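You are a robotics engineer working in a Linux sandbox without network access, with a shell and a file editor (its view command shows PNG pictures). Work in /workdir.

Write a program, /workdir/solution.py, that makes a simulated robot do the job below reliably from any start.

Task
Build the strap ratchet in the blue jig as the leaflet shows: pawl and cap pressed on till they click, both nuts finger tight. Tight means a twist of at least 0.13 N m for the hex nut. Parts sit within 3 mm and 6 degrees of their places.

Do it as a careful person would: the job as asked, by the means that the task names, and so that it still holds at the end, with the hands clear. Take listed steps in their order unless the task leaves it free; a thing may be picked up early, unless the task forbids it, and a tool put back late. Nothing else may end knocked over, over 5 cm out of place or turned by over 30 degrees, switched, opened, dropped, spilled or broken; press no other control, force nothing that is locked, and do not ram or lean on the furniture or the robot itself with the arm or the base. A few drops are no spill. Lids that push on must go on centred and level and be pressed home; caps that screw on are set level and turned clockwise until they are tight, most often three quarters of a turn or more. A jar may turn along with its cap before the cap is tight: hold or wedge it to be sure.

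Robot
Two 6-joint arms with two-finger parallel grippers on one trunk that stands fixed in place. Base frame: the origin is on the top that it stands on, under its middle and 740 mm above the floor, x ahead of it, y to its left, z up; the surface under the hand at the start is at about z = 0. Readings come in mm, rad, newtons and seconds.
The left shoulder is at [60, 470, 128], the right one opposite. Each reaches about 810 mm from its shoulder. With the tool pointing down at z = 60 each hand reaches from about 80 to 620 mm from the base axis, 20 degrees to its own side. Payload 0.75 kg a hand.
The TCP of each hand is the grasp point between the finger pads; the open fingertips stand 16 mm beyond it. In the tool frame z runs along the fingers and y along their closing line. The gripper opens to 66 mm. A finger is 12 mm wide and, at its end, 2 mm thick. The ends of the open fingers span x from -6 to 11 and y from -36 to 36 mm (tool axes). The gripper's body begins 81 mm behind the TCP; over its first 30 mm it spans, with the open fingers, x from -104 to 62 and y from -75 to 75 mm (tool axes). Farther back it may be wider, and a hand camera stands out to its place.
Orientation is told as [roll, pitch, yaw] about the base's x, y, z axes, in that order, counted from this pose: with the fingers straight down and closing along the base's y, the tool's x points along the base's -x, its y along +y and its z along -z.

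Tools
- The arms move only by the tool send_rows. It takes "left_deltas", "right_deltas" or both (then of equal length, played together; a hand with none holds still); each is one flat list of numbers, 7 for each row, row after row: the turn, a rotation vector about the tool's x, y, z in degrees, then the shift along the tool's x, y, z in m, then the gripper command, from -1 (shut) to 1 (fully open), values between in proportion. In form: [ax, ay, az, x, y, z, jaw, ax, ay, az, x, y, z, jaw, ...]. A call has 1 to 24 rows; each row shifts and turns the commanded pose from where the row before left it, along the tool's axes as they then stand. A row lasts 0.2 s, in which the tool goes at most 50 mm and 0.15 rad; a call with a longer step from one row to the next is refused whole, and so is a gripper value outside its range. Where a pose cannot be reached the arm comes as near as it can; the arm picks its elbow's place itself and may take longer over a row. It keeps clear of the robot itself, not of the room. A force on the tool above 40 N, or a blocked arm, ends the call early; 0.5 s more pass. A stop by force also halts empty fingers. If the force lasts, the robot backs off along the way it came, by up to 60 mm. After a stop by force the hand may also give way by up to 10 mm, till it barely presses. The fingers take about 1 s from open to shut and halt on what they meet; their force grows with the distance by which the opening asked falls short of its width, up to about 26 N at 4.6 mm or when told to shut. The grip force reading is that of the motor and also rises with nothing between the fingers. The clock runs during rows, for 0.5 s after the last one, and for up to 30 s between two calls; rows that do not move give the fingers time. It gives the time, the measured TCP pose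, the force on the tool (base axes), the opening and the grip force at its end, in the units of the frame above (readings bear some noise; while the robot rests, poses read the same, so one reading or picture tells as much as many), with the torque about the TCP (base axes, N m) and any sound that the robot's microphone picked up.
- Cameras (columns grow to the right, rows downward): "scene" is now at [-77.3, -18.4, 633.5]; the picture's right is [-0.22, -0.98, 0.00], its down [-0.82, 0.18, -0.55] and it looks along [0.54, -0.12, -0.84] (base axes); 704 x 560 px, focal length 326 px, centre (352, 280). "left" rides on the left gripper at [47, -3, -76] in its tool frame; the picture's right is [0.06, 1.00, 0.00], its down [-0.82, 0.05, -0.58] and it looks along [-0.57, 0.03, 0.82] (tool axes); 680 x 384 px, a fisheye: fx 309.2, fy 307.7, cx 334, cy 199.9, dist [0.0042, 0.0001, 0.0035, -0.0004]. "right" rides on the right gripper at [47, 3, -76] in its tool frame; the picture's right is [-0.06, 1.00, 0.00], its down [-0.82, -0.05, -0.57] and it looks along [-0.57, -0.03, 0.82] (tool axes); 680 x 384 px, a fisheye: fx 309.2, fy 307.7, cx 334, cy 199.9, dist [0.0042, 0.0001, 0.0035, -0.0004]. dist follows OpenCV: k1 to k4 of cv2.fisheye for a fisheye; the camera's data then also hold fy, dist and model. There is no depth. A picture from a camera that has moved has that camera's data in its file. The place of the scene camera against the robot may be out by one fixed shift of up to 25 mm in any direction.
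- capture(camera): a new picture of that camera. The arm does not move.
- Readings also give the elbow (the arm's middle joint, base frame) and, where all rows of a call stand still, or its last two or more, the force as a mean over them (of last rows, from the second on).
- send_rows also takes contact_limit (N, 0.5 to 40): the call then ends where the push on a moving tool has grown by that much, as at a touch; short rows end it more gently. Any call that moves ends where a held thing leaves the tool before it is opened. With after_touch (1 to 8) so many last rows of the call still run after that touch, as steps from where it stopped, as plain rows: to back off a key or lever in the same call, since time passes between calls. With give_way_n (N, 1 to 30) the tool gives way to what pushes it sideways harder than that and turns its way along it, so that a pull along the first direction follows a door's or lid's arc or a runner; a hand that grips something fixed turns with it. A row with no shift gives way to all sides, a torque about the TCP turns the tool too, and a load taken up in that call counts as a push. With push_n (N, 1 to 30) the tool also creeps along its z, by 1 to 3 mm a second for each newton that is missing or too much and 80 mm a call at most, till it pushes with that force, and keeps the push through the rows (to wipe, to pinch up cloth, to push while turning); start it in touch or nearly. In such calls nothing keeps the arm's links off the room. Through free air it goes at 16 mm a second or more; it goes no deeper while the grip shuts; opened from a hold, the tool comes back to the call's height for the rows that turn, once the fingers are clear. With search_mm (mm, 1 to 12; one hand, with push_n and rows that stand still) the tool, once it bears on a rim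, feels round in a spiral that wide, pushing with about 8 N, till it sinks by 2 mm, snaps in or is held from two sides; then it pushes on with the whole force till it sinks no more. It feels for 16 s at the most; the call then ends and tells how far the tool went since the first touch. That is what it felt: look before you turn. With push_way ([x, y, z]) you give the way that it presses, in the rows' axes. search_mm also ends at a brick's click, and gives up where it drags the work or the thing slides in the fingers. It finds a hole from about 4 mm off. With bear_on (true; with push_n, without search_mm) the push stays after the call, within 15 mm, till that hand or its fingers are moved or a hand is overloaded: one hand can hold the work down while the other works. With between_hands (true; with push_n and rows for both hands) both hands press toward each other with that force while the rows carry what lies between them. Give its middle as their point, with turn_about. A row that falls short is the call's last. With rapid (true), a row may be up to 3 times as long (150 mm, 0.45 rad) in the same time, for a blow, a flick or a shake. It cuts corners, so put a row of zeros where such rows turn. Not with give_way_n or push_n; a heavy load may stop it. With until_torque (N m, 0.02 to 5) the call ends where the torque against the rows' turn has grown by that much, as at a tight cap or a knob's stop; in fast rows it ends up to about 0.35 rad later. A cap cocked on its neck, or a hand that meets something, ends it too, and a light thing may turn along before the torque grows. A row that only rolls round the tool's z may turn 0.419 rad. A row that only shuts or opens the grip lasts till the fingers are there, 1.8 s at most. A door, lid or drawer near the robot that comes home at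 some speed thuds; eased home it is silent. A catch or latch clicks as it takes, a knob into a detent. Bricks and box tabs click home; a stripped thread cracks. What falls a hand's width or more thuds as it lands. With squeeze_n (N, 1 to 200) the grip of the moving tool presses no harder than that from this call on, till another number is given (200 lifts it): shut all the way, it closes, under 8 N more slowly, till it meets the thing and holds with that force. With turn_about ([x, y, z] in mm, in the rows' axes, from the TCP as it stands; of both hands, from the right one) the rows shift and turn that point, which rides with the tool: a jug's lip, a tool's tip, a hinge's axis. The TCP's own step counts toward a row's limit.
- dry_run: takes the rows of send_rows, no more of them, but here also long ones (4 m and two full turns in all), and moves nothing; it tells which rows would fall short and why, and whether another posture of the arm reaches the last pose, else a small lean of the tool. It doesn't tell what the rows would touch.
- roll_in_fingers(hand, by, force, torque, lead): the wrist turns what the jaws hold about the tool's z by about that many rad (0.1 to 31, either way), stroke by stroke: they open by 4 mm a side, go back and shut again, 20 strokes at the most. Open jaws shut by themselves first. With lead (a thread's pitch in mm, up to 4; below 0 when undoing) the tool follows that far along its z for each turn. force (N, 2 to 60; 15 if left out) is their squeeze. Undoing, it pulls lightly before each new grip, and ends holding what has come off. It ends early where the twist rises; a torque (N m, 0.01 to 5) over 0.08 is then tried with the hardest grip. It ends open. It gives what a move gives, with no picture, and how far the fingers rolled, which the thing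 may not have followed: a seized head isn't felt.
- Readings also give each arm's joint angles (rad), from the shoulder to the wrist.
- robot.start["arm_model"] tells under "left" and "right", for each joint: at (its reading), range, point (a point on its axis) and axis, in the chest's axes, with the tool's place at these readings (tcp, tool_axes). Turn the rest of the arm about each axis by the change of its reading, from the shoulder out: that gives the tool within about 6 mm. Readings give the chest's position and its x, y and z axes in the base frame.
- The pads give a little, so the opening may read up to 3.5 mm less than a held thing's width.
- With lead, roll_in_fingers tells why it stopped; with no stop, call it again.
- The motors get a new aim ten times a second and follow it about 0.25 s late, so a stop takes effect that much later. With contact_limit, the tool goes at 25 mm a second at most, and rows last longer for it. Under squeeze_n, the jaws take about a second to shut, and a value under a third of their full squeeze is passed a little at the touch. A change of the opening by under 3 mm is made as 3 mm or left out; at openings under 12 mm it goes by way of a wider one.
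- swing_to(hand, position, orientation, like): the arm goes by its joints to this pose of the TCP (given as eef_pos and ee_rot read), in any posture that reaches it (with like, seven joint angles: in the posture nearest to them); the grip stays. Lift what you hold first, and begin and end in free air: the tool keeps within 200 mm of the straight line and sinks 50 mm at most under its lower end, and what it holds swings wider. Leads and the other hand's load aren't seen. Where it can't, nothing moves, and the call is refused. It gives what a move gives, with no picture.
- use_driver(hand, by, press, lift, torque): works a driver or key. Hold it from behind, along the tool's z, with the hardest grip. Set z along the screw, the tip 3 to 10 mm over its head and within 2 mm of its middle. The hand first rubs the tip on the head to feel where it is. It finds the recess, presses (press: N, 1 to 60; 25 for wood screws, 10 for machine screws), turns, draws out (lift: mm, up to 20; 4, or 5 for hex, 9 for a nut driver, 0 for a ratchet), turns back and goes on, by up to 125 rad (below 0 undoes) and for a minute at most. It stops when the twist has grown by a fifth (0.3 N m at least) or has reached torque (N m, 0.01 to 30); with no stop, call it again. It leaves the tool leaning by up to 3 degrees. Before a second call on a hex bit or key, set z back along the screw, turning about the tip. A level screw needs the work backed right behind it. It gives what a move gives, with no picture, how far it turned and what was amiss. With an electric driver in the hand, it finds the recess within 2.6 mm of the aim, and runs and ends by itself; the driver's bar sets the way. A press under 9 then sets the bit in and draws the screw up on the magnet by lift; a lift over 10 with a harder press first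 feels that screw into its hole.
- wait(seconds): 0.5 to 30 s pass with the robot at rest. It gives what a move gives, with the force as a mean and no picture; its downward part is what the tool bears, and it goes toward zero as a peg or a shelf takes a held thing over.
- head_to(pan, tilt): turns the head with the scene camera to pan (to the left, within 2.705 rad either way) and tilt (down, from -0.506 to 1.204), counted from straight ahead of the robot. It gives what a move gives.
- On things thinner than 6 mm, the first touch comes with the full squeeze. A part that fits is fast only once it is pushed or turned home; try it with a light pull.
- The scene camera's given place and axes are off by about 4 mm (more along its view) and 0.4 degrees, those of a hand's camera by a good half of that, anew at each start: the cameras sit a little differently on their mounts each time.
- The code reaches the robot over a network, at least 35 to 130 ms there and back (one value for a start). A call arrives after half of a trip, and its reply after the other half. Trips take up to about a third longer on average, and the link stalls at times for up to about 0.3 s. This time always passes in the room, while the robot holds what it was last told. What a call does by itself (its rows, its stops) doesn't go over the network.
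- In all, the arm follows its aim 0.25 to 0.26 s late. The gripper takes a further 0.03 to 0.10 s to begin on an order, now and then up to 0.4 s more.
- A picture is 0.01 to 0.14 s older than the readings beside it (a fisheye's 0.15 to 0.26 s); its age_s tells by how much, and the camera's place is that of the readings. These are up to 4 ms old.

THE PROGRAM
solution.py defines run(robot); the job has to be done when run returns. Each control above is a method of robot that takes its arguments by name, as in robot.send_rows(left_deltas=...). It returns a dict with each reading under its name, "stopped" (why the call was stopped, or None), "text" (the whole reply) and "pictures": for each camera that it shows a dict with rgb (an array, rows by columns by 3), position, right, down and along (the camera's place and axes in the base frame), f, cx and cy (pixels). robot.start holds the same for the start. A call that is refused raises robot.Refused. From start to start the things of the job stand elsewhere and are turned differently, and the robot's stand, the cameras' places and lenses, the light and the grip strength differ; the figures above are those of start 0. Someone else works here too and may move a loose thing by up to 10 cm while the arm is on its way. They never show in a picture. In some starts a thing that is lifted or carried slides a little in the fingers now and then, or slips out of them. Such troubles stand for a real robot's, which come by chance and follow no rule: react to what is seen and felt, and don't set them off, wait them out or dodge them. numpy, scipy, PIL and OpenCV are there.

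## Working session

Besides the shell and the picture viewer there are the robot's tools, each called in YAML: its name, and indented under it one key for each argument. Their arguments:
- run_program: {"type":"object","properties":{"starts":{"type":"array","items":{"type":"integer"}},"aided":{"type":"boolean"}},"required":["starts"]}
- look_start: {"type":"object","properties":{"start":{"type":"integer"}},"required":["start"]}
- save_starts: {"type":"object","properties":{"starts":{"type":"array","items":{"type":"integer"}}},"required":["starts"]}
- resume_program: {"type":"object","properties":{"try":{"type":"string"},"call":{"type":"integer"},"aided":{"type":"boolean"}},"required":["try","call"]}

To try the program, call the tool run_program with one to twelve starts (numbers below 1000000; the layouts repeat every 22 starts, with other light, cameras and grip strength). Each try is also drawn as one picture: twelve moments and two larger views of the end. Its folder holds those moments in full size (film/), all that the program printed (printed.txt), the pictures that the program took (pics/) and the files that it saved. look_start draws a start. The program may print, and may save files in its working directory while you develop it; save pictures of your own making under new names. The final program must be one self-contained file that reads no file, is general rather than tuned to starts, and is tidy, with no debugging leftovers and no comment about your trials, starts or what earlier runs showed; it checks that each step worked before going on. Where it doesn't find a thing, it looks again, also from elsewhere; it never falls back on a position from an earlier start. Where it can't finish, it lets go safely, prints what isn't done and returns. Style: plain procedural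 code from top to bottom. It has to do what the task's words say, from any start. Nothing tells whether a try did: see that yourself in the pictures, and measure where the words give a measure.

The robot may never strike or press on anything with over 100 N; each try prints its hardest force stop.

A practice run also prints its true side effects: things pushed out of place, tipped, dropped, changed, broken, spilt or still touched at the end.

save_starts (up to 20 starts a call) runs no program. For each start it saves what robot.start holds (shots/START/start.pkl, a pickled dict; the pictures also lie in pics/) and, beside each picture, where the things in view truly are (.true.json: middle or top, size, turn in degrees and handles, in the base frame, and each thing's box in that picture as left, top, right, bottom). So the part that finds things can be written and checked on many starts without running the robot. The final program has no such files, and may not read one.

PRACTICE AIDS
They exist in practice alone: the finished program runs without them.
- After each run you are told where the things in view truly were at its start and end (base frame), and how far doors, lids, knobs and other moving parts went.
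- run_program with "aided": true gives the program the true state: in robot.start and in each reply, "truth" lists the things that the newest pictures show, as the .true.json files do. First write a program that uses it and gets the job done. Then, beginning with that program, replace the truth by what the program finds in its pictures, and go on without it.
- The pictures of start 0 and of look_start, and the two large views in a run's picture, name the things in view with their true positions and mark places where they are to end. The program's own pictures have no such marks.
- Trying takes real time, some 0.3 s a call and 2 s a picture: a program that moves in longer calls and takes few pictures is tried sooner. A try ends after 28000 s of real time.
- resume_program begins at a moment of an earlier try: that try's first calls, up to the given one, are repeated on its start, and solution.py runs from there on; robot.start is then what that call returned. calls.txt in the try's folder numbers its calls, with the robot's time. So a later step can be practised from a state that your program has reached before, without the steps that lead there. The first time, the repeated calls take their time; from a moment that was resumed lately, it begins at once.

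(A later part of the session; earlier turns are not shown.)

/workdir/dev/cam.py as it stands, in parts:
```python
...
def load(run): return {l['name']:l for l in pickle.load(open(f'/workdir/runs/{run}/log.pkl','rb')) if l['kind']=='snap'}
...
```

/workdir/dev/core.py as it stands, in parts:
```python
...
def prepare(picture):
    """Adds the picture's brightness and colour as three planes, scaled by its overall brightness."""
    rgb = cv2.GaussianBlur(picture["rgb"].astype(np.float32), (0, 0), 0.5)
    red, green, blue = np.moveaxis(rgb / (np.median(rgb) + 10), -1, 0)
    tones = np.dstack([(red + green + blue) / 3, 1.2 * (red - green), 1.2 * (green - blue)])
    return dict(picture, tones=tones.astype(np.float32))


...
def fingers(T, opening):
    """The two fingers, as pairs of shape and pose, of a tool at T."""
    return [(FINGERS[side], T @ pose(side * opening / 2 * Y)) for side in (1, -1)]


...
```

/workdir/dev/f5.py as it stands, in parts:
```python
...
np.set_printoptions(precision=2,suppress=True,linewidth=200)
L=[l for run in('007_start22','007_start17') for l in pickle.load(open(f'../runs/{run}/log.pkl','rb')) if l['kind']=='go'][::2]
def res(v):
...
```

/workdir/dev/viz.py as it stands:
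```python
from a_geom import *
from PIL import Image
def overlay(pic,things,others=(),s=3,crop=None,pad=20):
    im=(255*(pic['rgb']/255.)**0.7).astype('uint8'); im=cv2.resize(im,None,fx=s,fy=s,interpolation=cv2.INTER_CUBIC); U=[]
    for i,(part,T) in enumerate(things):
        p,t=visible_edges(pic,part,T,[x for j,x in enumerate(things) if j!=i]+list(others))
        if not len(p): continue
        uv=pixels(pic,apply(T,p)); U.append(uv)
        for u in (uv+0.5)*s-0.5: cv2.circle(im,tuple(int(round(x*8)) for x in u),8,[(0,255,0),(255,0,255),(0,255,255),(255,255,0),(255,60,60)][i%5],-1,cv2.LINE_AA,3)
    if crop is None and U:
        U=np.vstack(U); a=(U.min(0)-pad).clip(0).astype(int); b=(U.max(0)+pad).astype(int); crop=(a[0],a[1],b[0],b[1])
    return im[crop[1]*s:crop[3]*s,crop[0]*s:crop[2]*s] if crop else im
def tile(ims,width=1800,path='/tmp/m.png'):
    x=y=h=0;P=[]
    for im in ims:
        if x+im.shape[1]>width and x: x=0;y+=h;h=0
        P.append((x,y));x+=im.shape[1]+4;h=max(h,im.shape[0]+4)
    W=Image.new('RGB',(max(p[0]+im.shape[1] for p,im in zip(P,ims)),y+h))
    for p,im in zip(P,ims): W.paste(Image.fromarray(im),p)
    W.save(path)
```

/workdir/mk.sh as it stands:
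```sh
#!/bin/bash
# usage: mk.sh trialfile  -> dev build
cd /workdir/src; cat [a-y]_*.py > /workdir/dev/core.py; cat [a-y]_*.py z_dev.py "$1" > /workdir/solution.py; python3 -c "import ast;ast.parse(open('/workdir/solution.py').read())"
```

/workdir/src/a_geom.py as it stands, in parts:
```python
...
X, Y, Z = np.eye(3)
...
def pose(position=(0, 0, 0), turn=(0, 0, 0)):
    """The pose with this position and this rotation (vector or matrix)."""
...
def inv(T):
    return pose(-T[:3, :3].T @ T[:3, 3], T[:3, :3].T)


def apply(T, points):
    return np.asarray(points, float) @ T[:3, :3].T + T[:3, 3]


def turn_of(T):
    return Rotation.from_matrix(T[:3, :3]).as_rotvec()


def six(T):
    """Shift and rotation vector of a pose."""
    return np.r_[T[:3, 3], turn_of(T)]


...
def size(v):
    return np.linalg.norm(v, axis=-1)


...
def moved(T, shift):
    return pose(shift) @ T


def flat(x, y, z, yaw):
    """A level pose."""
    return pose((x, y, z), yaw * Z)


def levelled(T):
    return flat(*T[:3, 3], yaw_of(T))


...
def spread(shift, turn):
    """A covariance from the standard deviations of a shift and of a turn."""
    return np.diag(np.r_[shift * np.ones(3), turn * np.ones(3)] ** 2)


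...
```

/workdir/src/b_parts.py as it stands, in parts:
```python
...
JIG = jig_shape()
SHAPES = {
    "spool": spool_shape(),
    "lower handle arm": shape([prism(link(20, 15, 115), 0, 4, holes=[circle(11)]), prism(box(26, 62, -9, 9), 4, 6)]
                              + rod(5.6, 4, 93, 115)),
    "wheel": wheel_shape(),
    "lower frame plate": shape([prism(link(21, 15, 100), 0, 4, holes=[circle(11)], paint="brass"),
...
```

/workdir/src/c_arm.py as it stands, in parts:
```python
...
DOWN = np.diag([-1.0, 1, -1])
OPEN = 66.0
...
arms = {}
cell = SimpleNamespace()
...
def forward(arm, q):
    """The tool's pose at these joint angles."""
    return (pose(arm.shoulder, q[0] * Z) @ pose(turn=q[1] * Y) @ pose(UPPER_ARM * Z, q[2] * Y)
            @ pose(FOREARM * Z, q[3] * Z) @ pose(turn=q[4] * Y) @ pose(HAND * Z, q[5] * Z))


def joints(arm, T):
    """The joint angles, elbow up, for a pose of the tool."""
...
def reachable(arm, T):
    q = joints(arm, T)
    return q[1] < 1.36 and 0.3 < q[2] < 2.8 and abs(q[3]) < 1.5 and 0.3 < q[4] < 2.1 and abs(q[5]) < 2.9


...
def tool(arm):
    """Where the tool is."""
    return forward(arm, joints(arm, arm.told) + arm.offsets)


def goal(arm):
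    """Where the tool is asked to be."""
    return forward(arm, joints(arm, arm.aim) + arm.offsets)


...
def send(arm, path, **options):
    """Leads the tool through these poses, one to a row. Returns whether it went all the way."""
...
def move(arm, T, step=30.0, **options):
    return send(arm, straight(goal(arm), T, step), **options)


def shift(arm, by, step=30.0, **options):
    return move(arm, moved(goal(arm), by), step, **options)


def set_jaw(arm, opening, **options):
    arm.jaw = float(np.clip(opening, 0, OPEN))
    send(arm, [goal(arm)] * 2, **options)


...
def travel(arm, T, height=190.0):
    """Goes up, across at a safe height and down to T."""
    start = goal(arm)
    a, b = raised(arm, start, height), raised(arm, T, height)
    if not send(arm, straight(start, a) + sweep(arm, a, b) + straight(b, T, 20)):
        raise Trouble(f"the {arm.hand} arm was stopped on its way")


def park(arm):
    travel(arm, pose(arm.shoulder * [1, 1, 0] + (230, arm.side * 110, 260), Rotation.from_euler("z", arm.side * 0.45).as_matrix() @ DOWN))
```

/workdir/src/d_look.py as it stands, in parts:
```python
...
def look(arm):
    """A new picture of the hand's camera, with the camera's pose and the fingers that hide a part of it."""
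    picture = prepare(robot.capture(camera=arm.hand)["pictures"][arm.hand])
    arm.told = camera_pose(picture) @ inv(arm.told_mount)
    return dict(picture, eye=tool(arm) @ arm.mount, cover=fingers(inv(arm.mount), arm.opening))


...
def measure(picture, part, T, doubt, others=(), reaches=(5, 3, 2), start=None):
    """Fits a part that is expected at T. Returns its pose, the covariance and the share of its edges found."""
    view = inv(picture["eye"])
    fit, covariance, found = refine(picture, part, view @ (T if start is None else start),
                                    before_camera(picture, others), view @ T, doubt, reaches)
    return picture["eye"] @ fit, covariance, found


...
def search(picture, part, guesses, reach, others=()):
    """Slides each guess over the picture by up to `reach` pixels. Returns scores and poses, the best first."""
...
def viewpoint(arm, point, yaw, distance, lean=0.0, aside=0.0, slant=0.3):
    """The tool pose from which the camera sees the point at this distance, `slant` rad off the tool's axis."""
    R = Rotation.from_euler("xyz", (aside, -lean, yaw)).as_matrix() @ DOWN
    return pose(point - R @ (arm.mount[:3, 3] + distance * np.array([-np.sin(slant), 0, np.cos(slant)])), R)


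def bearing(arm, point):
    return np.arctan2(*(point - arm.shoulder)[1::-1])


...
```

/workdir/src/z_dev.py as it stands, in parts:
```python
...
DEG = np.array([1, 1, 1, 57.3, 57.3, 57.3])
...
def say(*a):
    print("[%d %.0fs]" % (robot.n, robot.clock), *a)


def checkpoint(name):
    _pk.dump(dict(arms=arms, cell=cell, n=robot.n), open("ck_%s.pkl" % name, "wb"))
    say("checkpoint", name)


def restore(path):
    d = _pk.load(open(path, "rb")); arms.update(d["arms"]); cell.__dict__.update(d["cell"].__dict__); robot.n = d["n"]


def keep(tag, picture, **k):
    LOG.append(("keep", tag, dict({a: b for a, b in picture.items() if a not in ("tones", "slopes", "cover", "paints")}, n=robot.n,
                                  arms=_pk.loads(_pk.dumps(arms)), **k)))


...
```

```bash
cd /workdir && cat > trials/t2.py <<'E'


def trial():
    restore("/workdir/runs/009_start17/ck_cal.pkl")
    rng = np.random.default_rng(0); out = []
    for hand in ("right", "left"):
        arm = arms[hand]
        for trial_ in range(16):
            mode = trial_ % 4
            p = np.array([rng.uniform(230, 330), arm.side * rng.uniform(-20, 120), rng.uniform(140, 160)])
            T = pose(p, Rotation.from_euler("z", bearing(arm, p) + rng.uniform(-1, 1)).as_matrix() @ DOWN)
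            travel(arm, moved(T, 25 * Z), 200); move(arm, T, 10)
            E = []; qt = joints(arm, T); last = np.zeros(6)
            for it in range(7):
                now = tool(arm); e = np.r_[now[:3, 3] - T[:3, 3], turn_of(now @ inv(T))]; E.append(e)
                q = joints(arm, now); out.append((hand, trial_, it, joints(arm, goal(arm)), q, qt))
                if it == 6: break
                qc = joints(arm, goal(arm)) + (qt - q)
                if mode == 0: send(arm, [forward(arm, qc)])
                if mode == 1: send(arm, [forward(arm, joints(arm, goal(arm)) + 0.7 * (qt - q))] * 3)
                if mode == 2:
                    G = forward(arm, qc); send(arm, [moved(G, k * Z) for k in (10, 20, 20, 10, 5, 0)])
                if mode == 3:
                    send(arm, [forward(arm, qc + k * np.array([4, 14, 12, 8, 8, 8]) * 1e-3) for k in (-1.5, -1.5, 1.1, 1.1, -0.8, -0.8, 0.55, 0.55, -0.3, -0.3, 0)])
            E = np.array(E); print(hand, "mode", mode, "lat", size(E[:, :2]), "z", E[:, 2], "rot", size(E[:, 3:]) * 57.3)
        park(arm)
    _pk.dump(out, open("out.pkl", "wb"))
E
./mk.sh /workdir/trials/t2.py
```

```text
(no output)
```

resume_program:
  try: "009_start17"
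  call: 30

```text
start 17: the program ran to its end; ended at 513 s after 258 calls; force stops 0; side effects: none; picture: runs/010_start17/film.png
truly, at the start (base frame, mm): slotted spool middle [438.0, -43.0, 49.0], turned -127.0 degrees; lower handle arm middle [404.0, 322.0, 67.0], turned -81.0 degrees; toothed wheel middle [350.0, -240.0, 23.0], turned -90.0 degrees; lower frame plate middle [331.0, 306.0, 59.0], turned -81.0 degrees; spacer sleeve middle [260.0, 35.0, 27.0], turned 105.0 degrees; handle grip middle [177.0, -396.0, 35.0], turned -3.0 degrees; upper frame plate middle [257.0, 295.0, 28.0], turned -81.0 degrees; toothed wheel middle [350.0, -340.0, 23.0], turned -90.0 degrees; upper handle arm middle [182.0, 289.0, 23.0], turned -81.0 degrees; locking pawl middle [563.0, -358.0, 7.0], turned 120.0 degrees; spool cap middle [176.0, -323.0, 7.0], turned -126.0 degrees; hex nut middle [265.0, -264.0, 15.0], turned -56.0 degrees; hex nut middle [451.0, 8.0, 6.0], turned 116.0 degrees; plate rest middle [296.0, 304.0, 11.0], turned -81.0 degrees; ratchet parts board middle [350.0, -300.0, 14.0], turned -90.0 degrees; leaflet middle [630.0, -64.0, 133.0], turned -90.0 degrees
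truly, at the end (base frame, mm): slotted spool middle [438.0, -43.0, 49.0], turned -127.0 degrees; lower handle arm middle [404.0, 322.0, 67.0], turned -81.0 degrees; toothed wheel middle [350.0, -240.0, 23.0], turned -90.0 degrees; lower frame plate middle [331.0, 306.0, 59.0], turned -81.0 degrees; spacer sleeve middle [260.0, 35.0, 27.0], turned 105.0 degrees; handle grip middle [177.0, -396.0, 35.0], turned -3.0 degrees; upper frame plate middle [257.0, 295.0, 28.0], turned -81.0 degrees; toothed wheel middle [350.0, -340.0, 23.0], turned -90.0 degrees; upper handle arm middle [182.0, 289.0, 23.0], turned -81.0 degrees; locking pawl middle [563.0, -358.0, 7.0], turned 120.0 degrees; spool cap middle [176.0, -323.0, 7.0], turned -126.0 degrees; hex nut middle [265.0, -264.0, 15.0], turned -56.0 degrees; hex nut middle [451.0, 8.0, 6.0], turned 116.0 degrees; plate rest middle [296.0, 304.0, 11.0], turned -81.0 degrees; ratchet parts board middle [350.0, -300.0, 14.0], turned -90.0 degrees
8 1.91 1.18 1.48 1.17 0.7  1.15] z [ 5.56 -0.86 -5.67 -2.58 -1.33  2.12  2.8 ] rot [0.58 0.38 0.56 0.32 0.41 0.37 0.32]
[288 513s] end wall 298 cpu 2
```

```bash
cd /workdir; sort -k3,3 -s runs/010_start17/log.txt | cut -c1-200
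```

```text
right mode 0 lat [1.6  0.08 0.15 0.25 0.63 1.35 1.15] z [-1.28 -2.5  -2.6  -2.8  -2.6  -1.72 -1.41] rot [0.3  0.3  0.3  0.3  0.35 0.49 0.5 ]
right mode 0 lat [1.39 1.23 0.15 0.36 0.85 0.85 1.63] z [-8.12 -3.46 -0.34  0.46  0.55  0.85  1.24] rot [1.26 0.38 0.32 0.27 0.18 0.28 0.32]
right mode 0 lat [1.34 0.24 0.32 0.7  0.69 0.64 1.  ] z [ 1.54 -0.86 -2.86 -2.58 -2.38 -1.05 -0.86] rot [0.36 0.37 0.37 0.3  0.34 0.29 0.22]
right mode 0 lat [1.37 0.69 1.38 2.06 1.89 0.98 1.97] z [ 2.72 -3.3  -3.5  -0.8   1.43  1.83  1.64] rot [0.44 0.15 0.24 0.4  0.12 0.12 0.32]
left mode 0 lat [1.03 0.17 0.23 0.39 1.58 0.26 2.04] z [ 8.65 -0.6  -1.11 -1.41 -1.7  -0.19 -0.15] rot [0.7  0.14 0.11 0.11 0.51 0.4  0.43]
left mode 0 lat [2.28 0.68 1.13 0.95 0.73 0.57 0.51] z [ 5.17  1.65 -1.77 -2.27 -2.2  -2.09 -2.09] rot [0.62 0.51 0.37 0.59 0.56 0.31 0.31]
left mode 0 lat [1.51 1.54 0.22 1.39 0.4  0.36 1.33] z [ 0.92 -0.47 -3.33 -3.3   0.31  0.69  0.73] rot [0.51 0.38 0.2  0.24 0.2  0.09 0.38]
left mode 0 lat [1.01 0.03 0.91 0.47 0.93 0.75 0.95] z [-17.08  -0.37   4.72   4.52   4.28   4.17   3.91] rot [2.12 0.29 0.4  0.45 0.59 0.56 0.34]
right mode 1 lat [1.14 0.85 0.82 0.77 0.96 1.   0.86] z [-1.3  -1.59 -3.   -3.59 -3.1  -2.7  -0.9 ] rot [0.43 0.44 0.25 0.21 0.39 0.39 0.26]
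right mode 1 lat [0.12 0.42 0.78 0.74 0.6  0.39 0.23] z [ 3.46  0.96  0.74  0.64  0.54 -1.99 -1.69] rot [0.35 0.35 0.2  0.18 0.18 0.23 0.23]
right mode 1 lat [0.8  0.59 0.46 0.32 0.72 0.28 0.46] z [ 0.38 -0.32 -0.41 -0.52 -1.24 -1.35 -1.45] rot [0.32 0.33 0.17 0.21 0.26 0.36 0.36]
right mode 1 lat [1.87 1.56 1.1  0.71 0.58 0.59 1.2 ] z [-13.7   -8.18   0.79   0.69   1.38   1.77   1.98] rot [1.9  1.17 0.39 0.39 0.18 0.24 0.3 ]
left mode 1 lat [2.3  1.78 0.53 0.31 1.1  1.22 1.22] z [-8.14 -9.46 -3.71 -2.82 -0.97 -0.16  0.36] rot [1.32 1.16 0.47 0.38 0.31 0.2  0.17]
left mode 1 lat [1.41 0.54 0.13 0.94 0.88 0.66 0.18] z [-2.35 -5.7  -5.41 -3.69 -0.3   0.2   0.68] rot [0.8  0.66 0.69 0.66 0.23 0.23 0.26]
left mode 1 lat [2.58 1.66 1.18 0.94 0.36 0.49 0.49] z [ 5.59  4.08 -2.35 -2.35 -2.37 -2.37 -2.27] rot [0.73 0.61 0.42 0.58 0.33 0.33 0.33]
left mode 1 lat [0.78 0.56 0.05 0.16 0.18 0.25 0.36] z [-16.36  -4.43  -2.23   4.36  -0.36  -0.16   0.04] rot [2.09 0.49 0.35 0.26 0.1  0.1  0.1 ]
right mode 2 lat [1.31 1.51 1.47 1.14 0.6  0.8  0.65] z [-1.06 -0.86 -1.49  2.28  4.17  0.96  2.84] rot [0.39 0.26 0.4  0.64 0.47 0.26 0.36]
right mode 2 lat [1.88 1.03 0.86 0.24 0.8  0.59 0.42] z [-10.37   1.42   3.63   3.11   1.01   3.92   0.72] rot [1.46 0.26 0.57 0.43 0.19 0.38 0.38]
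right mode 2 lat [0.07 0.81 0.78 0.58 0.1  0.8  0.85] z [ 5.29  2.46  0.56  0.56 -2.15 -4.36 -2.67] rot [0.55 0.36 0.14 0.05 0.24 0.29 0.44]
right mode 2 lat [2.29 0.19 0.39 1.25 0.94 1.19 0.63] z [ 3.83 -2.96 -0.89  0.53 -0.97  0.41 -0.57] rot [0.47 0.2  0.32 0.21 0.1  0.33 0.25]
left mode 2 lat [0.77 0.86 0.29 0.59 0.5  0.13 1.07] z [ 0.68 -1.92 -0.94 -0.74  0.66  0.01  0.76] rot [0.47 0.34 0.11 0.13 0.1  0.32 0.28]
left mode 2 lat [3.07 1.6  1.28 0.62 0.74 1.01 0.46] z [-2.46 -1.59 -1.52  0.27 -0.52 -0.83  3.27] rot [0.69 0.38 0.13 0.05 0.11 0.05 0.21]
left mode 2 lat [1.52 1.13 0.46 0.51 0.75 1.25 0.8 ] z [-3.34 -3.07 -0.47  1.83 -1.    2.69  0.88] rot [0.93 0.44 0.24 0.4  0.3  0.26 0.51]
left mode 2 lat [2.85 0.68 0.58 1.53 0.64 0.14 0.39] z [-9.69  2.48  0.09 -2.19  4.13  2.7   0.5 ] rot [1.56 0.25 0.17 0.22 0.39 0.31 0.31]
right mode 3 lat [1.52 0.39 1.72 1.45 0.86 0.54 0.17] z [-15.9    6.33   1.29   0.29   2.21   3.89  -1.24] rot [1.75 0.76 0.42 0.04 0.57 0.22 0.3 ]
right mode 3 lat [1.56 3.57 1.99 0.51 2.   2.22 2.14] z [-3.85  1.11  2.6   0.18 -2.84  1.6  -0.41] rot [1.   0.57 0.45 0.1  0.32 0.27 0.26]
right mode 3 lat [1.9  3.32 1.1  0.89 0.96 0.8  0.46] z [ 2.02 -2.42  0.81 -0.8   0.9  -0.99 -0.11] rot [0.35 0.31 0.21 0.14 0.16 0.18 0.26]
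right mode 3 lat [0.28 0.77 0.95 0.41 1.39 0.15 0.98] z [ 2.74 -4.19 -0.9  -2.09  0.62  0.73 -2.99] rot [0.39 0.29 0.27 0.52 0.31 0.06 0.21]
left mode 3 lat [1.04 2.43 0.48 0.41 2.13 0.62 1.09] z [ 7.97 -7.72 -0.61 -0.77  1.27  0.17 -2.93] rot [0.82 0.96 0.22 0.34 0.19 0.17 0.22]
left mode 3 lat [1.73 0.93 0.91 0.47 0.91 0.75 0.6 ] z [-2.61  1.97  0.01 -0.33 -1.75  1.77 -0.55] rot [0.75 0.49 0.24 0.19 0.26 0.3  0.06]
left mode 3 lat [2.32 1.55 0.58 1.62 1.61 2.23 1.61] z [-2.18  1.15  2.05  0.81 -3.65  0.83 -1.56] rot [0.75 0.17 0.7  0.45 0.48 0.16 0.2 ]
left mode 3 lat [3.58 1.91 1.18 1.48 1.17 0.7  1.15] z [ 5.56 -0.86 -5.67 -2.58 -1.33  2.12  2.8 ] rot [0.58 0.38 0.56 0.32 0.41 0.37 0.32]
[288 513s] end wall 298 cpu 2
```

```bash
cd /workdir && python3 - <<'E'
import pickle,numpy as np
np.set_printoptions(precision=1,suppress=True,linewidth=220,formatter={'float':lambda x:'%6.1f'%x})
O=pickle.load(open('runs/010_start17/out.pkl','rb'))
for t in(0,4,8,12,1,13):
    R=[o for o in O if o[0]=='right' and o[1]==t]
    print('trial',t,'   cmd-target | meas-target | meas-cmd')
    for o in R: print((o[3]-o[5])*1e3,(o[4]-o[5])*1e3,(o[4]-o[3])*1e3)
E
```

```text
trial 0    cmd-target | meas-target | meas-cmd
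[   0.0    0.0   -0.0   -0.0    0.0    0.0] [  -1.3    4.2   -2.9   -4.6    1.3   -0.6] [  -1.3    4.2   -2.9   -4.6    1.3   -0.6]
[   1.3   -4.2    2.9    4.6   -1.3    0.6] [   0.3    4.5    0.7   -1.3   -0.3   -1.2] [  -0.9    8.7   -2.2   -5.8    1.0   -1.8]
[   0.9   -8.7    2.2    5.8   -1.0    1.8] [   0.7    4.1    1.6   -1.3   -0.9   -0.8] [  -0.2   12.9   -0.6   -7.1    0.1   -2.6]
[   0.2  -12.9    0.6    7.1   -0.1    2.6] [   0.9    4.0    2.6   -1.2   -1.7   -0.7] [   0.6   16.8    2.0   -8.3   -1.6   -3.3]
[  -0.6  -16.8   -2.0    8.3    1.6    3.3] [   0.2    3.0    3.7    0.4   -0.7   -1.4] [   0.8   19.8    5.7   -7.9   -2.3   -4.7]
[  -0.8  -19.8   -5.7    7.9    2.3    4.7] [   1.0    3.5   -0.2    3.0    4.3    3.4] [   1.8   23.3    5.5   -4.9    2.0   -1.4]
[  -1.8  -23.3   -5.5    4.9   -2.0    1.4] [   0.0    2.1    1.2    5.3    0.9    5.4] [   1.9   25.4    6.7    0.3    2.8    4.0]
trial 4    cmd-target | meas-target | meas-cmd
[   0.0    0.0   -0.0    0.0    0.0    0.0] [   3.3   21.9   -8.5   -1.6    8.4    5.6] [   3.3   21.9   -8.5   -1.6    8.4    5.6]
[  -3.3  -21.9    8.5    1.6   -8.4   -5.6] [   2.4    7.3   -0.3   -0.8   -2.5   -2.4] [   5.7   29.2   -8.8   -2.4    5.9    3.2]
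[  -5.7  -29.2    8.8    2.4   -5.9   -3.2] [   0.4   -1.3    3.3   -1.0   -4.6   -4.4] [   6.1   27.9   -5.5   -3.5    1.3   -1.3]
[  -6.1  -27.9    5.5    3.5   -1.3    1.3] [  -0.3   -2.9    3.3   -1.2   -3.9   -3.0] [   5.8   24.9   -2.3   -4.6   -2.6   -4.3]
[  -5.8  -24.9    2.3    4.6    2.6    4.3] [  -2.2   -2.5    2.2    1.2   -1.7   -0.1] [   3.6   22.4   -0.1   -3.5   -4.3   -4.4]
[  -3.6  -22.4    0.1    3.5    4.3    4.4] [  -2.2   -2.6    1.4    1.2   -0.8    1.9] [   1.4   19.8    1.3   -2.2   -5.2   -2.6]
[  -1.4  -19.8   -1.3    2.2    5.2    2.6] [  -2.1   -4.0    2.5    2.1    4.5    2.0] [  -0.7   15.8    3.7   -0.2   -0.7   -0.5]
trial 8    cmd-target | meas-target | meas-cmd
[   0.0    0.0    0.0   -0.0   -0.0   -0.0] [  -0.4    5.9  -13.8   -1.8   11.8   -4.8] [  -0.4    5.9  -13.8   -1.8   11.8   -4.8]
[   0.4   -5.9   13.8    1.8  -11.8    4.8] [   0.5    3.8   -2.5   -1.8    2.7   -4.0] [   0.1    9.6  -16.3   -3.6   14.6   -8.8]
[  -0.1   -9.6   16.3    3.6  -14.6    8.8] [   2.2    4.5    3.1   -4.2   -4.9    7.1] [   2.3   14.2  -13.3   -7.8    9.7   -1.7]
[  -2.3  -14.2   13.3    7.8   -9.7    1.7] [   0.4    4.5    2.1    2.5   -3.5    3.1] [   2.6   18.7  -11.1   -5.3    6.3    1.4]
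[  -2.6  -18.7   11.1    5.3   -6.3   -1.4] [  -0.2    3.3    3.2    3.7   -2.7   -3.6] [   2.5   22.0   -7.9   -1.5    3.6   -2.2]
[  -2.5  -22.0    7.9    1.5   -3.6    2.2] [  -0.4   -1.2    5.3   -1.4   -4.6   -5.0] [   2.1   20.8   -2.6   -3.0   -1.0   -7.2]
[  -2.1  -20.8    2.6    3.0    1.0    7.2] [   0.1   -1.1    4.6   -2.4   -1.4    2.7] [   2.1   19.7    1.9   -5.4   -2.5   -4.6]
trial 12    cmd-target | meas-target | meas-cmd
[   0.0    0.0    0.0   -0.0    0.0   -0.0] [  -2.0    1.1  -10.8   -2.0   10.9   -9.1] [  -2.0    1.1  -10.8   -2.0   10.9   -9.1]
[   2.0   -1.1   10.8    2.0  -10.9    9.1] [  -1.9    2.1    8.3    0.9   -8.5   -3.7] [  -3.9    3.2   -2.5   -1.1    2.4  -12.7]
[   3.9   -3.2    2.5    1.1   -2.4   12.7] [  -1.7    0.6   11.1    1.1   -7.6   -1.6] [  -5.6    3.8    8.5    0.1   -5.2  -14.3]
[   5.6   -3.8   -8.5   -0.1    5.2   14.3] [   5.0    1.3    0.9   -1.7    4.6    5.8] [  -0.6    5.1    9.5   -1.7   -0.6   -8.6]
[   0.6   -5.1   -9.5    1.7    0.6    8.6] [   4.7    0.4   -5.4   -1.1    3.3    5.5] [   4.1    5.5    4.0   -2.7    2.7   -3.1]
[  -4.1   -5.5   -4.0    2.7   -2.7    3.1] [   0.2    1.0   -7.6   -1.1    4.9    0.9] [   4.2    6.5   -3.5   -3.8    7.6   -2.2]
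[  -4.2   -6.5    3.5    3.8   -7.6    2.2] [  -0.4    2.0   -8.3   -0.9    1.1    1.3] [   3.8    8.4  -11.8   -4.8    8.6   -0.8]
trial 1    cmd-target | meas-target | meas-cmd
[   0.0   -0.0    0.0    0.0    0.0    0.0] [   2.7    6.6   -5.4   -0.4    5.9    0.1] [   2.7    6.6   -5.4   -0.4    5.9    0.1]
[  -1.9   -4.6    3.7    0.3   -4.1   -0.1] [   2.7    6.6   -4.5   -2.3    4.1   -0.7] [   4.5   11.2   -8.3   -2.6    8.2   -0.6]
[  -3.7   -9.2    6.9    1.9   -7.0    0.4] [  -1.1    5.1    2.5    3.6   -6.4    0.5] [   2.7   14.4   -4.4    1.7    0.6    0.1]
[  -3.0  -12.8    5.2   -0.6   -2.5    0.1] [  -1.0    5.8    3.4   -0.9   -5.7   -0.7] [   1.9   18.6   -1.7   -0.3   -3.2   -0.8]
[  -2.3  -16.9    2.7    0.1    1.5    0.6] [  -1.4    4.9    3.2   -1.3   -1.4   -0.9] [   0.9   21.8    0.5   -1.4   -2.9   -1.5]
[  -1.3  -20.3    0.5    1.0    2.5    1.2] [  -1.3    4.2    2.9   -1.4   -0.4   -0.8] [  -0.0   24.5    2.5   -2.4   -2.9   -2.1]
[  -0.4  -23.2   -1.6    2.0    2.8    1.8] [  -1.2    0.2    2.7    2.2    1.0   -1.2] [  -0.8   23.5    4.3    0.3   -1.8   -3.0]
trial 13    cmd-target | meas-target | meas-cmd
[  -0.0   -0.0    0.0    0.0   -0.0   -0.0] [   4.8   26.8   -3.1   -4.1    6.5   -8.7] [   4.8   26.8   -3.1   -4.1    6.5   -8.7]
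[  -3.3  -18.8    2.2    2.8   -4.5    6.1] [   3.8   17.6   -4.8   -2.8    7.4    3.7] [   7.1   36.4   -7.0   -5.6   11.9   -2.4]
[  -6.0  -31.1    5.5    4.8   -9.7    3.5] [   0.0   -0.9   -0.9    1.9   -4.6    1.9] [   6.0   30.2   -6.4   -2.9    5.1   -1.7]
[  -6.0  -30.4    6.2    3.5   -6.5    2.2] [  -0.4   -3.4    4.0    1.9   -7.0    1.5] [   5.6   27.0   -2.2   -1.6   -0.5   -0.7]
[  -5.7  -28.0    3.4    2.2   -1.6    1.2] [  -0.4   -4.2    3.0   -1.3   -1.2    1.0] [   5.3   23.8   -0.3   -3.5    0.4   -0.2]
[  -5.4  -25.1    1.2    3.1   -0.8    0.5] [  -2.2   -2.4   -1.6    3.6    2.7   -0.0] [   3.2   22.7   -2.8    0.6    3.4   -0.5]
[  -3.9  -23.4    2.4    0.5   -2.6    0.5] [  -2.1   -6.2    4.8    0.2   -2.2    1.5] [   1.8   17.2    2.4   -0.3    0.4    1.0]
```

```bash
cd /workdir
cat >> src/c_arm.py <<'E'


def settle(arm, T, point=np.zeros(3), within=0.6, height=2.0, tries=6):
    """Works against the joints' friction till `point`, in the tool's axes, is where it would be with the tool at T."""
    drag_up, drag_down = np.array([[3, 4, 7, 3.5, 3, 3], [3, 21, 5, 3.5, 3, 3]]) / 1000
    for _ in range(tries):
        q = joints(arm, tool(arm))
        miss, need = apply(T, point) - apply(tool(arm), point), joints(arm, T) - q
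        square = size(turn_of(inv(T) @ tool(arm))) < 0.012
        if size(miss[:2]) < within and abs(miss[2]) < height and square:
            return True
        if abs(miss[2]) < height and square and size(miss[:2]) < 2:
            need[:] = 0
        need[np.abs(need) < [0.002, 0.003, 0.003, 0, 0, 0.003]] = 0
        rest = apply(T, point) - apply(forward(arm, q + need), point)
        rates = [apply(forward(arm, q + need + 1e-3 * e), point) - apply(forward(arm, q + need), point)
                 for e in np.eye(6)[3:5]]
        need[3:5] += np.linalg.lstsq(np.array(rates).T[:2] * 1e3, rest[:2], rcond=0.2)[0]
        pull = joints(arm, goal(arm)) - q
        pull = np.where(need > 0.001, np.maximum(pull, drag_up), np.where(need < -0.001, np.minimum(pull, -drag_down), pull))
        if not move(arm, forward(arm, q + pull + 0.85 * need)):
            return False
    return False
E
cat > trials/lib.py <<'E'


def truth_pose(name, k=0):
    full = {"spool": "slotted spool", "wheel": "toothed wheel", "grip": "handle grip", "sleeve": "spacer sleeve", "cap": "spool cap", "pawl": "locking pawl", "nut": "hex nut"}.get(name, name)
    t = [t for t in cell.truth if t["name"] == full][k]
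    yaw = np.radians(t["yaw"]) + np.pi * ("frame" in name)
    c = SHAPES[name]["corners"]; mid = (c.min(0) + c.max(0)) / 2
    return flat(*t["centre"], yaw) @ pose(-mid)


def grasp_at(point, yaw, lean=0.0, depth=9.0, x=3.0):
    return pose(point, yaw * Z) @ pose(turn=-lean * Y) @ pose(turn=DOWN) @ pose((-x, 0, -depth))


def err(arm, T, p=np.zeros(3)):
    return np.r_[apply(tool(arm), p) - apply(T, p), turn_of(tool(arm) @ inv(T)) * 57.3]


def pick(arm, name, T, G, width, yaws=(0,)):
    part = SHAPES[name]
    arm.jaw = OPEN
    travel(arm, moved(T @ G, 65 * Z), 200)
    pic = look(arm)
    c = search(pic, part, [T @ pose(turn=a * Z) for a in yaws], 34)
    fits = [measure(pic, part, T, spread([10, 10, 2.5], [0.006, 0.006, 0.3]), start=levelled(U), reaches=(7, 5, 3, 2)) for _, U in c[:3]]
    F, _, found = max(fits, key=lambda f: f[2])
    say("seen", name, "found %.2f" % found, "vs truth", six(inv(T) @ F) * DEG); keep("seen " + name, pic, T=F)
    T = levelled(F)
    arm.jaw = min(width + 16, OPEN)
    move(arm, moved(T @ G, 30 * Z), 15); settle(arm, moved(T @ G, 30 * Z), within=1.5, height=4, tries=2)
    shift(arm, apply(T @ G, 0 * Z) - tool(arm)[:3, 3] + 2 * Z, 10); settle(arm, T @ G, within=1.0, height=1.5)
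    say("at grasp", err(arm, T @ G), arm.force)
    set_jaw(arm, 0); set_jaw(arm, 0)
    arm.grasp = inv(tool(arm)) @ T; arm.held = name
    say("closed", arm.opening, cell.reply[arm.hand + "_gripper_force"], err(arm, T @ G))
    shift(arm, 45 * Z, 10)
    in_hand(arm, look(arm))


def in_hand(arm, pic, doubt=spread(1.5, 0.03), others=()):
    T = tool(arm) @ arm.grasp
    F, cov, found = measure(pic, SHAPES[arm.held], T, doubt, others, reaches=(9, 6, 4, 2))
    say("in hand", arm.held, "found %.2f" % found, "change", six(inv(T) @ F) * DEG, "sd", np.sqrt(np.diag(cov)) * DEG, "w", arm.opening); keep("hand " + arm.held, pic, T=F)
    arm.grasp = inv(tool(arm)) @ F


def see_jig(arm, pic):
    others = [(SHAPES[n], cell.jig @ T) for n, T in cell.built] + ([(SHAPES[arm.held], tool(arm) @ arm.grasp)] if arm.held else [])
    F, cov, found = measure(pic, JIG, cell.jig, spread(1.5, 0.004), others, reaches=(7, 4, 2))
    say("jig found %.2f" % found, six(inv(cell.jig) @ F) * DEG, "sd", np.sqrt(np.diag(cov)) * DEG); keep("jig", pic, T=F)
    return F


def hover(arm, place, up, point=np.zeros(3), go=True):
    """place: part pose in the jig frame"""
    T = cell.jig @ moved(place, up * Z)
    if go: travel(arm, moved(T @ inv(arm.grasp), 12 * Z), max(200, 135 + (T @ inv(arm.grasp))[2, 3] - T[2, 3]))
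    for k in range(2):
        pic = look(arm); in_hand(arm, pic, spread(0.7, 0.01)); J = see_jig(arm, pic)
        T = levelled(J) @ moved(place, up * Z); goal_ = T @ inv(arm.grasp); p = apply(arm.grasp, point)
        shift(arm, apply(goal_, p) - apply(tool(arm), p), 10); ok = settle(arm, goal_, p, 0.5)
        say("hover", ok, err(arm, goal_, p))
    return levelled(J)


def status(arm, J, place, tag):
    say(tag, "part-place", six(inv(J @ place) @ tool(arm) @ arm.grasp) * DEG, "pull", goal(arm)[:3, 3] - tool(arm)[:3, 3], "F", arm.force, "w", arm.opening)


def let_go(arm, extra=12):
    set_jaw(arm, arm.opening + extra); arm.held = None
    shift(arm, (200 - goal(arm)[2, 3]) * Z, 15)
E
cat > trials/t3.py <<'E'


def trial():
    restore("/workdir/runs/009_start17/ck_cal.pkl"); cell.built = []
    arm = arms["left"]
    arm = arms["right"]
    T = truth_pose("spool")
    G = grasp_at((0, 0, 98 - 16), np.pi, 0.15)
    say(joints(arm, T @ G), reachable(arm, T @ G))
    pick(arm, "spool", T, G, 21)
    place = flat(0, 0, 14, 0)
    say(joints(arm, cell.jig @ place @ inv(arm.grasp)))
    J = hover(arm, place, 14)
    for k in range(6):
        shift(arm, -3 * Z, 3); status(arm, J, place, "down")
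    pic = look(arm); in_hand(arm, pic)
    let_go(arm); cell.built.append(("spool", place))
    for yaw in (0, 0.8, 1.6):
        travel(arm, viewpoint(arm, apply(cell.jig, 80 * Z), yaw, 190, 0.3, slant=0.3)); pic = look(arm); keep("view", pic, T=see_jig(arm, pic))
    park(arm)
    checkpoint("spool")
E
cat trials/lib.py trials/t3.py > /tmp/t.py; ./mk.sh /tmp/t.py
```

```text
(no output)
```

resume_program:
  try: "009_start17"
  call: 30
  aided: true

```text
start 17: the program ran to its end; ended at 114 s after 44 calls; force stops 0; side effects: none; picture: runs/011_start17/film.png
truly, at the start (base frame, mm): slotted spool middle [438.0, -43.0, 49.0], turned -127.0 degrees; lower handle arm middle [404.0, 322.0, 67.0], turned -81.0 degrees; toothed wheel middle [350.0, -240.0, 23.0], turned -90.0 degrees; lower frame plate middle [331.0, 306.0, 59.0], turned -81.0 degrees; spacer sleeve middle [260.0, 35.0, 27.0], turned 105.0 degrees; handle grip middle [177.0, -396.0, 35.0], turned -3.0 degrees; upper frame plate middle [257.0, 295.0, 28.0], turned -81.0 degrees; toothed wheel middle [350.0, -340.0, 23.0], turned -90.0 degrees; upper handle arm middle [182.0, 289.0, 23.0], turned -81.0 degrees; locking pawl middle [563.0, -358.0, 7.0], turned 120.0 degrees; spool cap middle [176.0, -323.0, 7.0], turned -126.0 degrees; hex nut middle [265.0, -264.0, 15.0], turned -56.0 degrees; hex nut middle [451.0, 8.0, 6.0], turned 116.0 degrees; plate rest middle [296.0, 304.0, 11.0], turned -81.0 degrees; ratchet parts board middle [350.0, -300.0, 14.0], turned -90.0 degrees; leaflet middle [630.0, -64.0, 133.0], turned -90.0 degrees
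truly, at the end (base frame, mm): slotted spool middle [352.0, -42.0, 32.0], turned 93.0 degrees; lower handle arm middle [404.0, 322.0, 67.0], turned -81.0 degrees; toothed wheel middle [350.0, -240.0, 23.0], turned -90.0 degrees; lower frame plate middle [331.0, 306.0, 59.0], turned -81.0 degrees; spacer sleeve middle [260.0, 35.0, 27.0], turned 105.0 degrees; handle grip middle [177.0, -396.0, 35.0], turned -3.0 degrees; upper frame plate middle [257.0, 295.0, 28.0], turned -81.0 degrees; toothed wheel middle [350.0, -340.0, 23.0], turned -90.0 degrees; upper handle arm middle [182.0, 289.0, 23.0], turned -81.0 degrees; locking pawl middle [563.0, -358.0, 7.0], turned 120.0 degrees; spool cap middle [176.0, -323.0, 7.0], turned -126.0 degrees; hex nut middle [265.0, -264.0, 15.0], turned -56.0 degrees; hex nut middle [451.0, 8.0, 6.0], turned 116.0 degrees; plate rest middle [296.0, 304.0, 11.0], turned -81.0 degrees; ratchet parts board middle [350.0, -300.0, 14.0], turned -90.0 degrees
 109s] jig found 0.76 [-1.32 -0.06  1.36  0.01  0.08  0.02] sd [0.24 0.07 0.34 0.16 0.14 0.06]
[74 114s] checkpoint spool
[74 114s] end wall 49 cpu 1
```

```bash
cd /workdir && cat $(ls -d runs/* | tail -1)/log.txt
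```

```text
[30 61s] [ 0.84  0.92  0.74  0.01  1.34 -0.08] True
[32 66s] seen spool found 0.82 vs truth [-1.41 -1.31  0.78  0.03  0.24  1.32]
[37 71s] at grasp [-0.11  0.4   0.18  0.11  0.05  0.12] [-1.2 -2.2  2.3]
[39 73s] closed 21.4 26.1 [ 0.3  -0.09 -0.61 -0.   -0.   -0.01]
[41 75s] in hand spool found 0.65 change [-0.27  1.59  2.34  0.85  1.17 -2.28] sd [0.22 0.07 0.33 0.06 0.2  0.24] w 21.4
[41 75s] [ 0.99  0.89  0.74  0.09  1.41 -0.63]
[43 79s] in hand spool found 0.77 change [ 0.48 -0.08  0.84  0.07  0.42  0.7 ] sd [0.16 0.06 0.25 0.05 0.16 0.16] w 21.4
[43 79s] jig found 0.76 [-1.43 -0.45 -0.02  0.07  0.16  0.14] sd [0.12 0.06 0.23 0.17 0.13 0.07]
[50 85s] hover False [ 0.69  0.61 -0.65 -0.06 -0.29 -0.04]
[51 85s] in hand spool found 0.75 change [-0.03 -0.09  0.4  -0.06  0.14  0.02] sd [0.16 0.06 0.25 0.05 0.16 0.16] w 21.4
[51 85s] jig found 0.76 [-0.37 -0.65  0.81  0.09  0.09  0.13] sd [0.12 0.06 0.23 0.17 0.13 0.07]
[58 90s] hover False [-0.55 -0.45  1.67  0.07  0.28  0.11]
[59 91s] down part-place [-1.01  0.19 15.77 -0.11  0.3   0.09] pull [-0.15 -0.28 11.39] F [ 8.9 12.6  1.3] w 21.2
[60 92s] down part-place [-1.79  0.84 13.77  0.06  0.48 -0.03] pull [-0.55 -0.8  10.37] F [10.3 14.7  2. ] w 21.2
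[61 94s] down part-place [-1.6   0.85 12.77  0.06  0.48 -0.03] pull [-0.55 -0.6   8.37] F [12.8 17.8  8. ] w 21.2
[62 95s] down part-place [-2.24  1.01 12.77  0.23  0.76  0.01] pull [-0.45 -0.81  5.35] F [11.  17.3  7.8] w 21.2
[63 96s] down part-place [-3.06  1.08 12.67  0.34  1.16  0.01] pull [-0.36 -1.02  2.44] F [10.5 15.9  9.8] w 21.2
[64 97s] down part-place [-4.2   1.34 12.57  0.45  1.45  0.  ] pull [-0.45 -1.72 -0.47] F [ 9.6 15.6 11.6] w 21.2
[65 97s] in hand spool found 0.78 change [ 0.35 -0.5   0.29 -0.36 -0.17 -0.44] sd [0.17 0.06 0.24 0.05 0.18 0.17] w 21.2
[69 104s] jig found 0.80 [-0.19  0.35  0.68 -0.02  0.12  0.11] sd [0.06 0.06 0.09 0.11 0.07 0.04]
[71 107s] jig found 0.67 [-0.9  -0.18  0.65 -0.01  0.16  0.06] sd [0.12 0.11 0.23 0.16 0.13 0.07]
[73 109s] jig found 0.76 [-1.32 -0.06  1.36  0.01  0.08  0.02] sd [0.24 0.07 0.34 0.16 0.14 0.06]
[74 114s] checkpoint spool
[74 114s] end wall 49 cpu 1
```

```bash
cd /workdir/dev && cat > kv.py <<'E'
import sys,pickle,glob
sys.path.insert(0,'/workdir/dev')
import core
from core import *
import viz
np.set_printoptions(precision=2,suppress=True,linewidth=200)
DEG=np.array([1,1,1,57.3,57.3,57.3])
def rundir(n): return sorted(glob.glob(f'/workdir/runs/{n}*'))[-1]
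def keeps(run):
    L=pickle.load(open(rundir(run)+'/log.pkl','rb')); out=[]
    for l in L:
        if l[0]=='keep':
            p=prepare(l[2]); p['tag']=l[1]
            a=[a for a in p['arms'].values() if size((tool(a)@a.mount)[:3,3]-p['eye'][:3,3])<1]
            p['arm']=a[0] if a else None
            p['cover']=fingers(inv(a[0].mount),a[0].opening) if a else []
            out.append(p)
    return out
def ov(p,things,s=3,crop=None,pad=20,label=None):
    im=viz.overlay(p,[(a,inv(p['eye'])@T) for a,T in things],p['cover'],s,crop,pad).copy()
    cv2.putText(im,label or f"{p.get('n')} {p.get('tag')}",(3,14),0,0.5,(255,255,0),1); return im
def raw(p,crop=(0,0,680,384),s=2): return ov(p,[],s,crop)
E
cat > /tmp/a.py <<'E'
from kv import *
K=keeps('011'); print([(i,k['n'],k['tag']) for i,k in enumerate(K)])
S=SHAPES['spool']
viz.tile([ov(K[0],[(S,K[0]['T'])],4),raw(K[1],(230,40,450,330),3),ov(K[1],[(S,K[1]['T'])],3,(230,40,450,330)),raw(K[6],(230,40,450,330),3),ov(K[6],[(S,K[6]['T']),(JIG,K[5]['T'])],3,(230,40,450,330))],2000)
E
PYTHONPATH=. python3 /tmp/a.py
```

```text
Traceback (most recent call last):
  File "/tmp/a.py", line 1, in <module>
    from kv import *
  File "/workdir/dev/kv.py", line 3, in <module>
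    import core
  File "/workdir/dev/core.py", line 4, in <module>
    import cv2
ModuleNotFoundError: No module named 'cv2'
```

View /tmp/m.png

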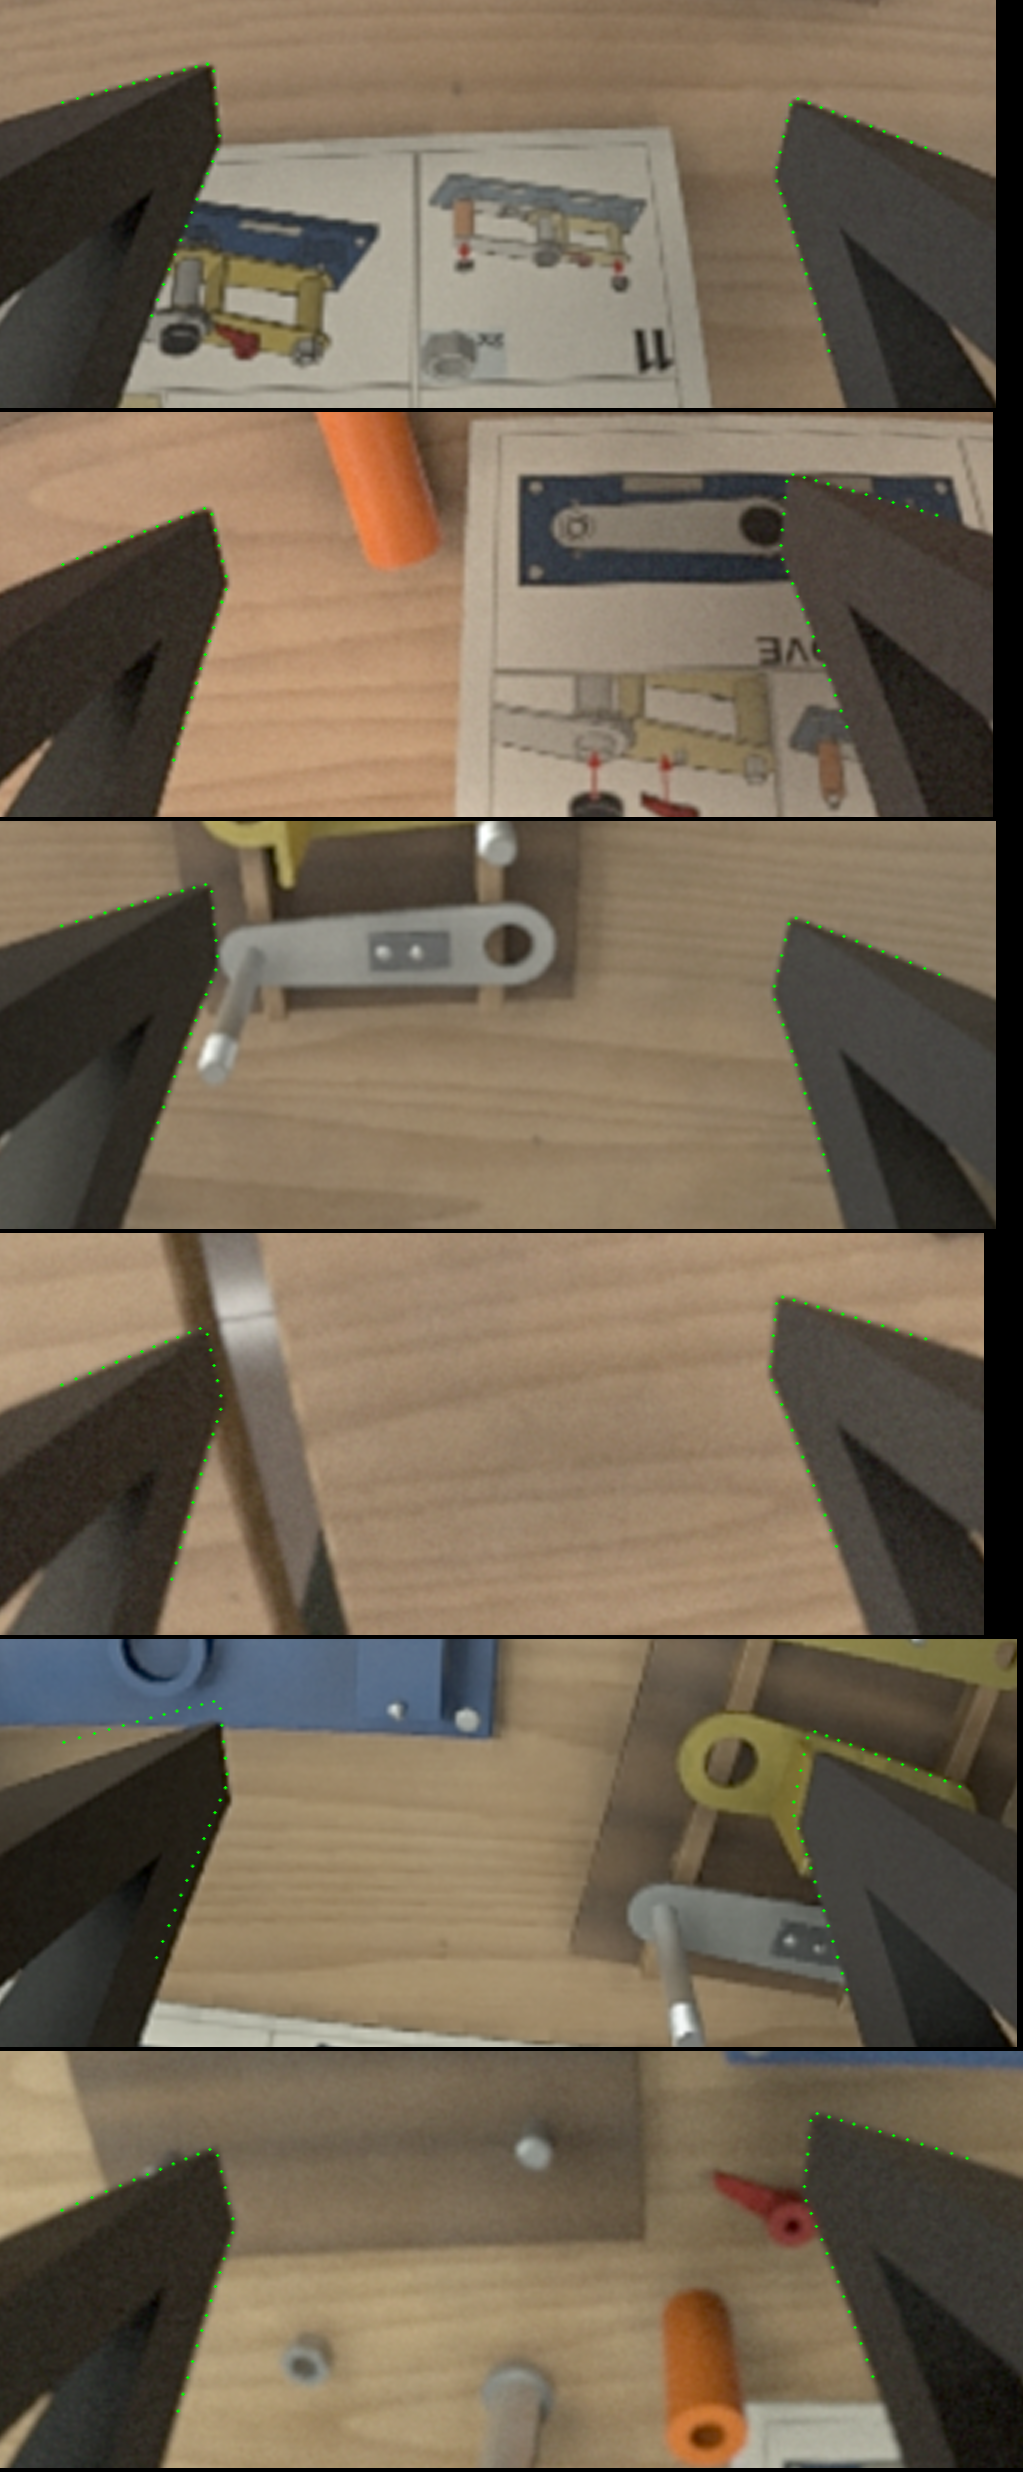

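```bash
cd /workdir/dev && rm /tmp/m.png; cp /tmp/a.py ./t_a.py && python3 t_a.py
```

```text
[(0, 32, 'seen spool'), (1, 41, 'hand spool'), (2, 43, 'hand spool'), (3, 43, 'jig'), (4, 51, 'hand spool'), (5, 51, 'jig'), (6, 65, 'hand spool'), (7, 69, 'jig'), (8, 69, 'view'), (9, 71, 'jig'), (10, 71, 'view'), (11, 73, 'jig'), (12, 73, 'view')]
```

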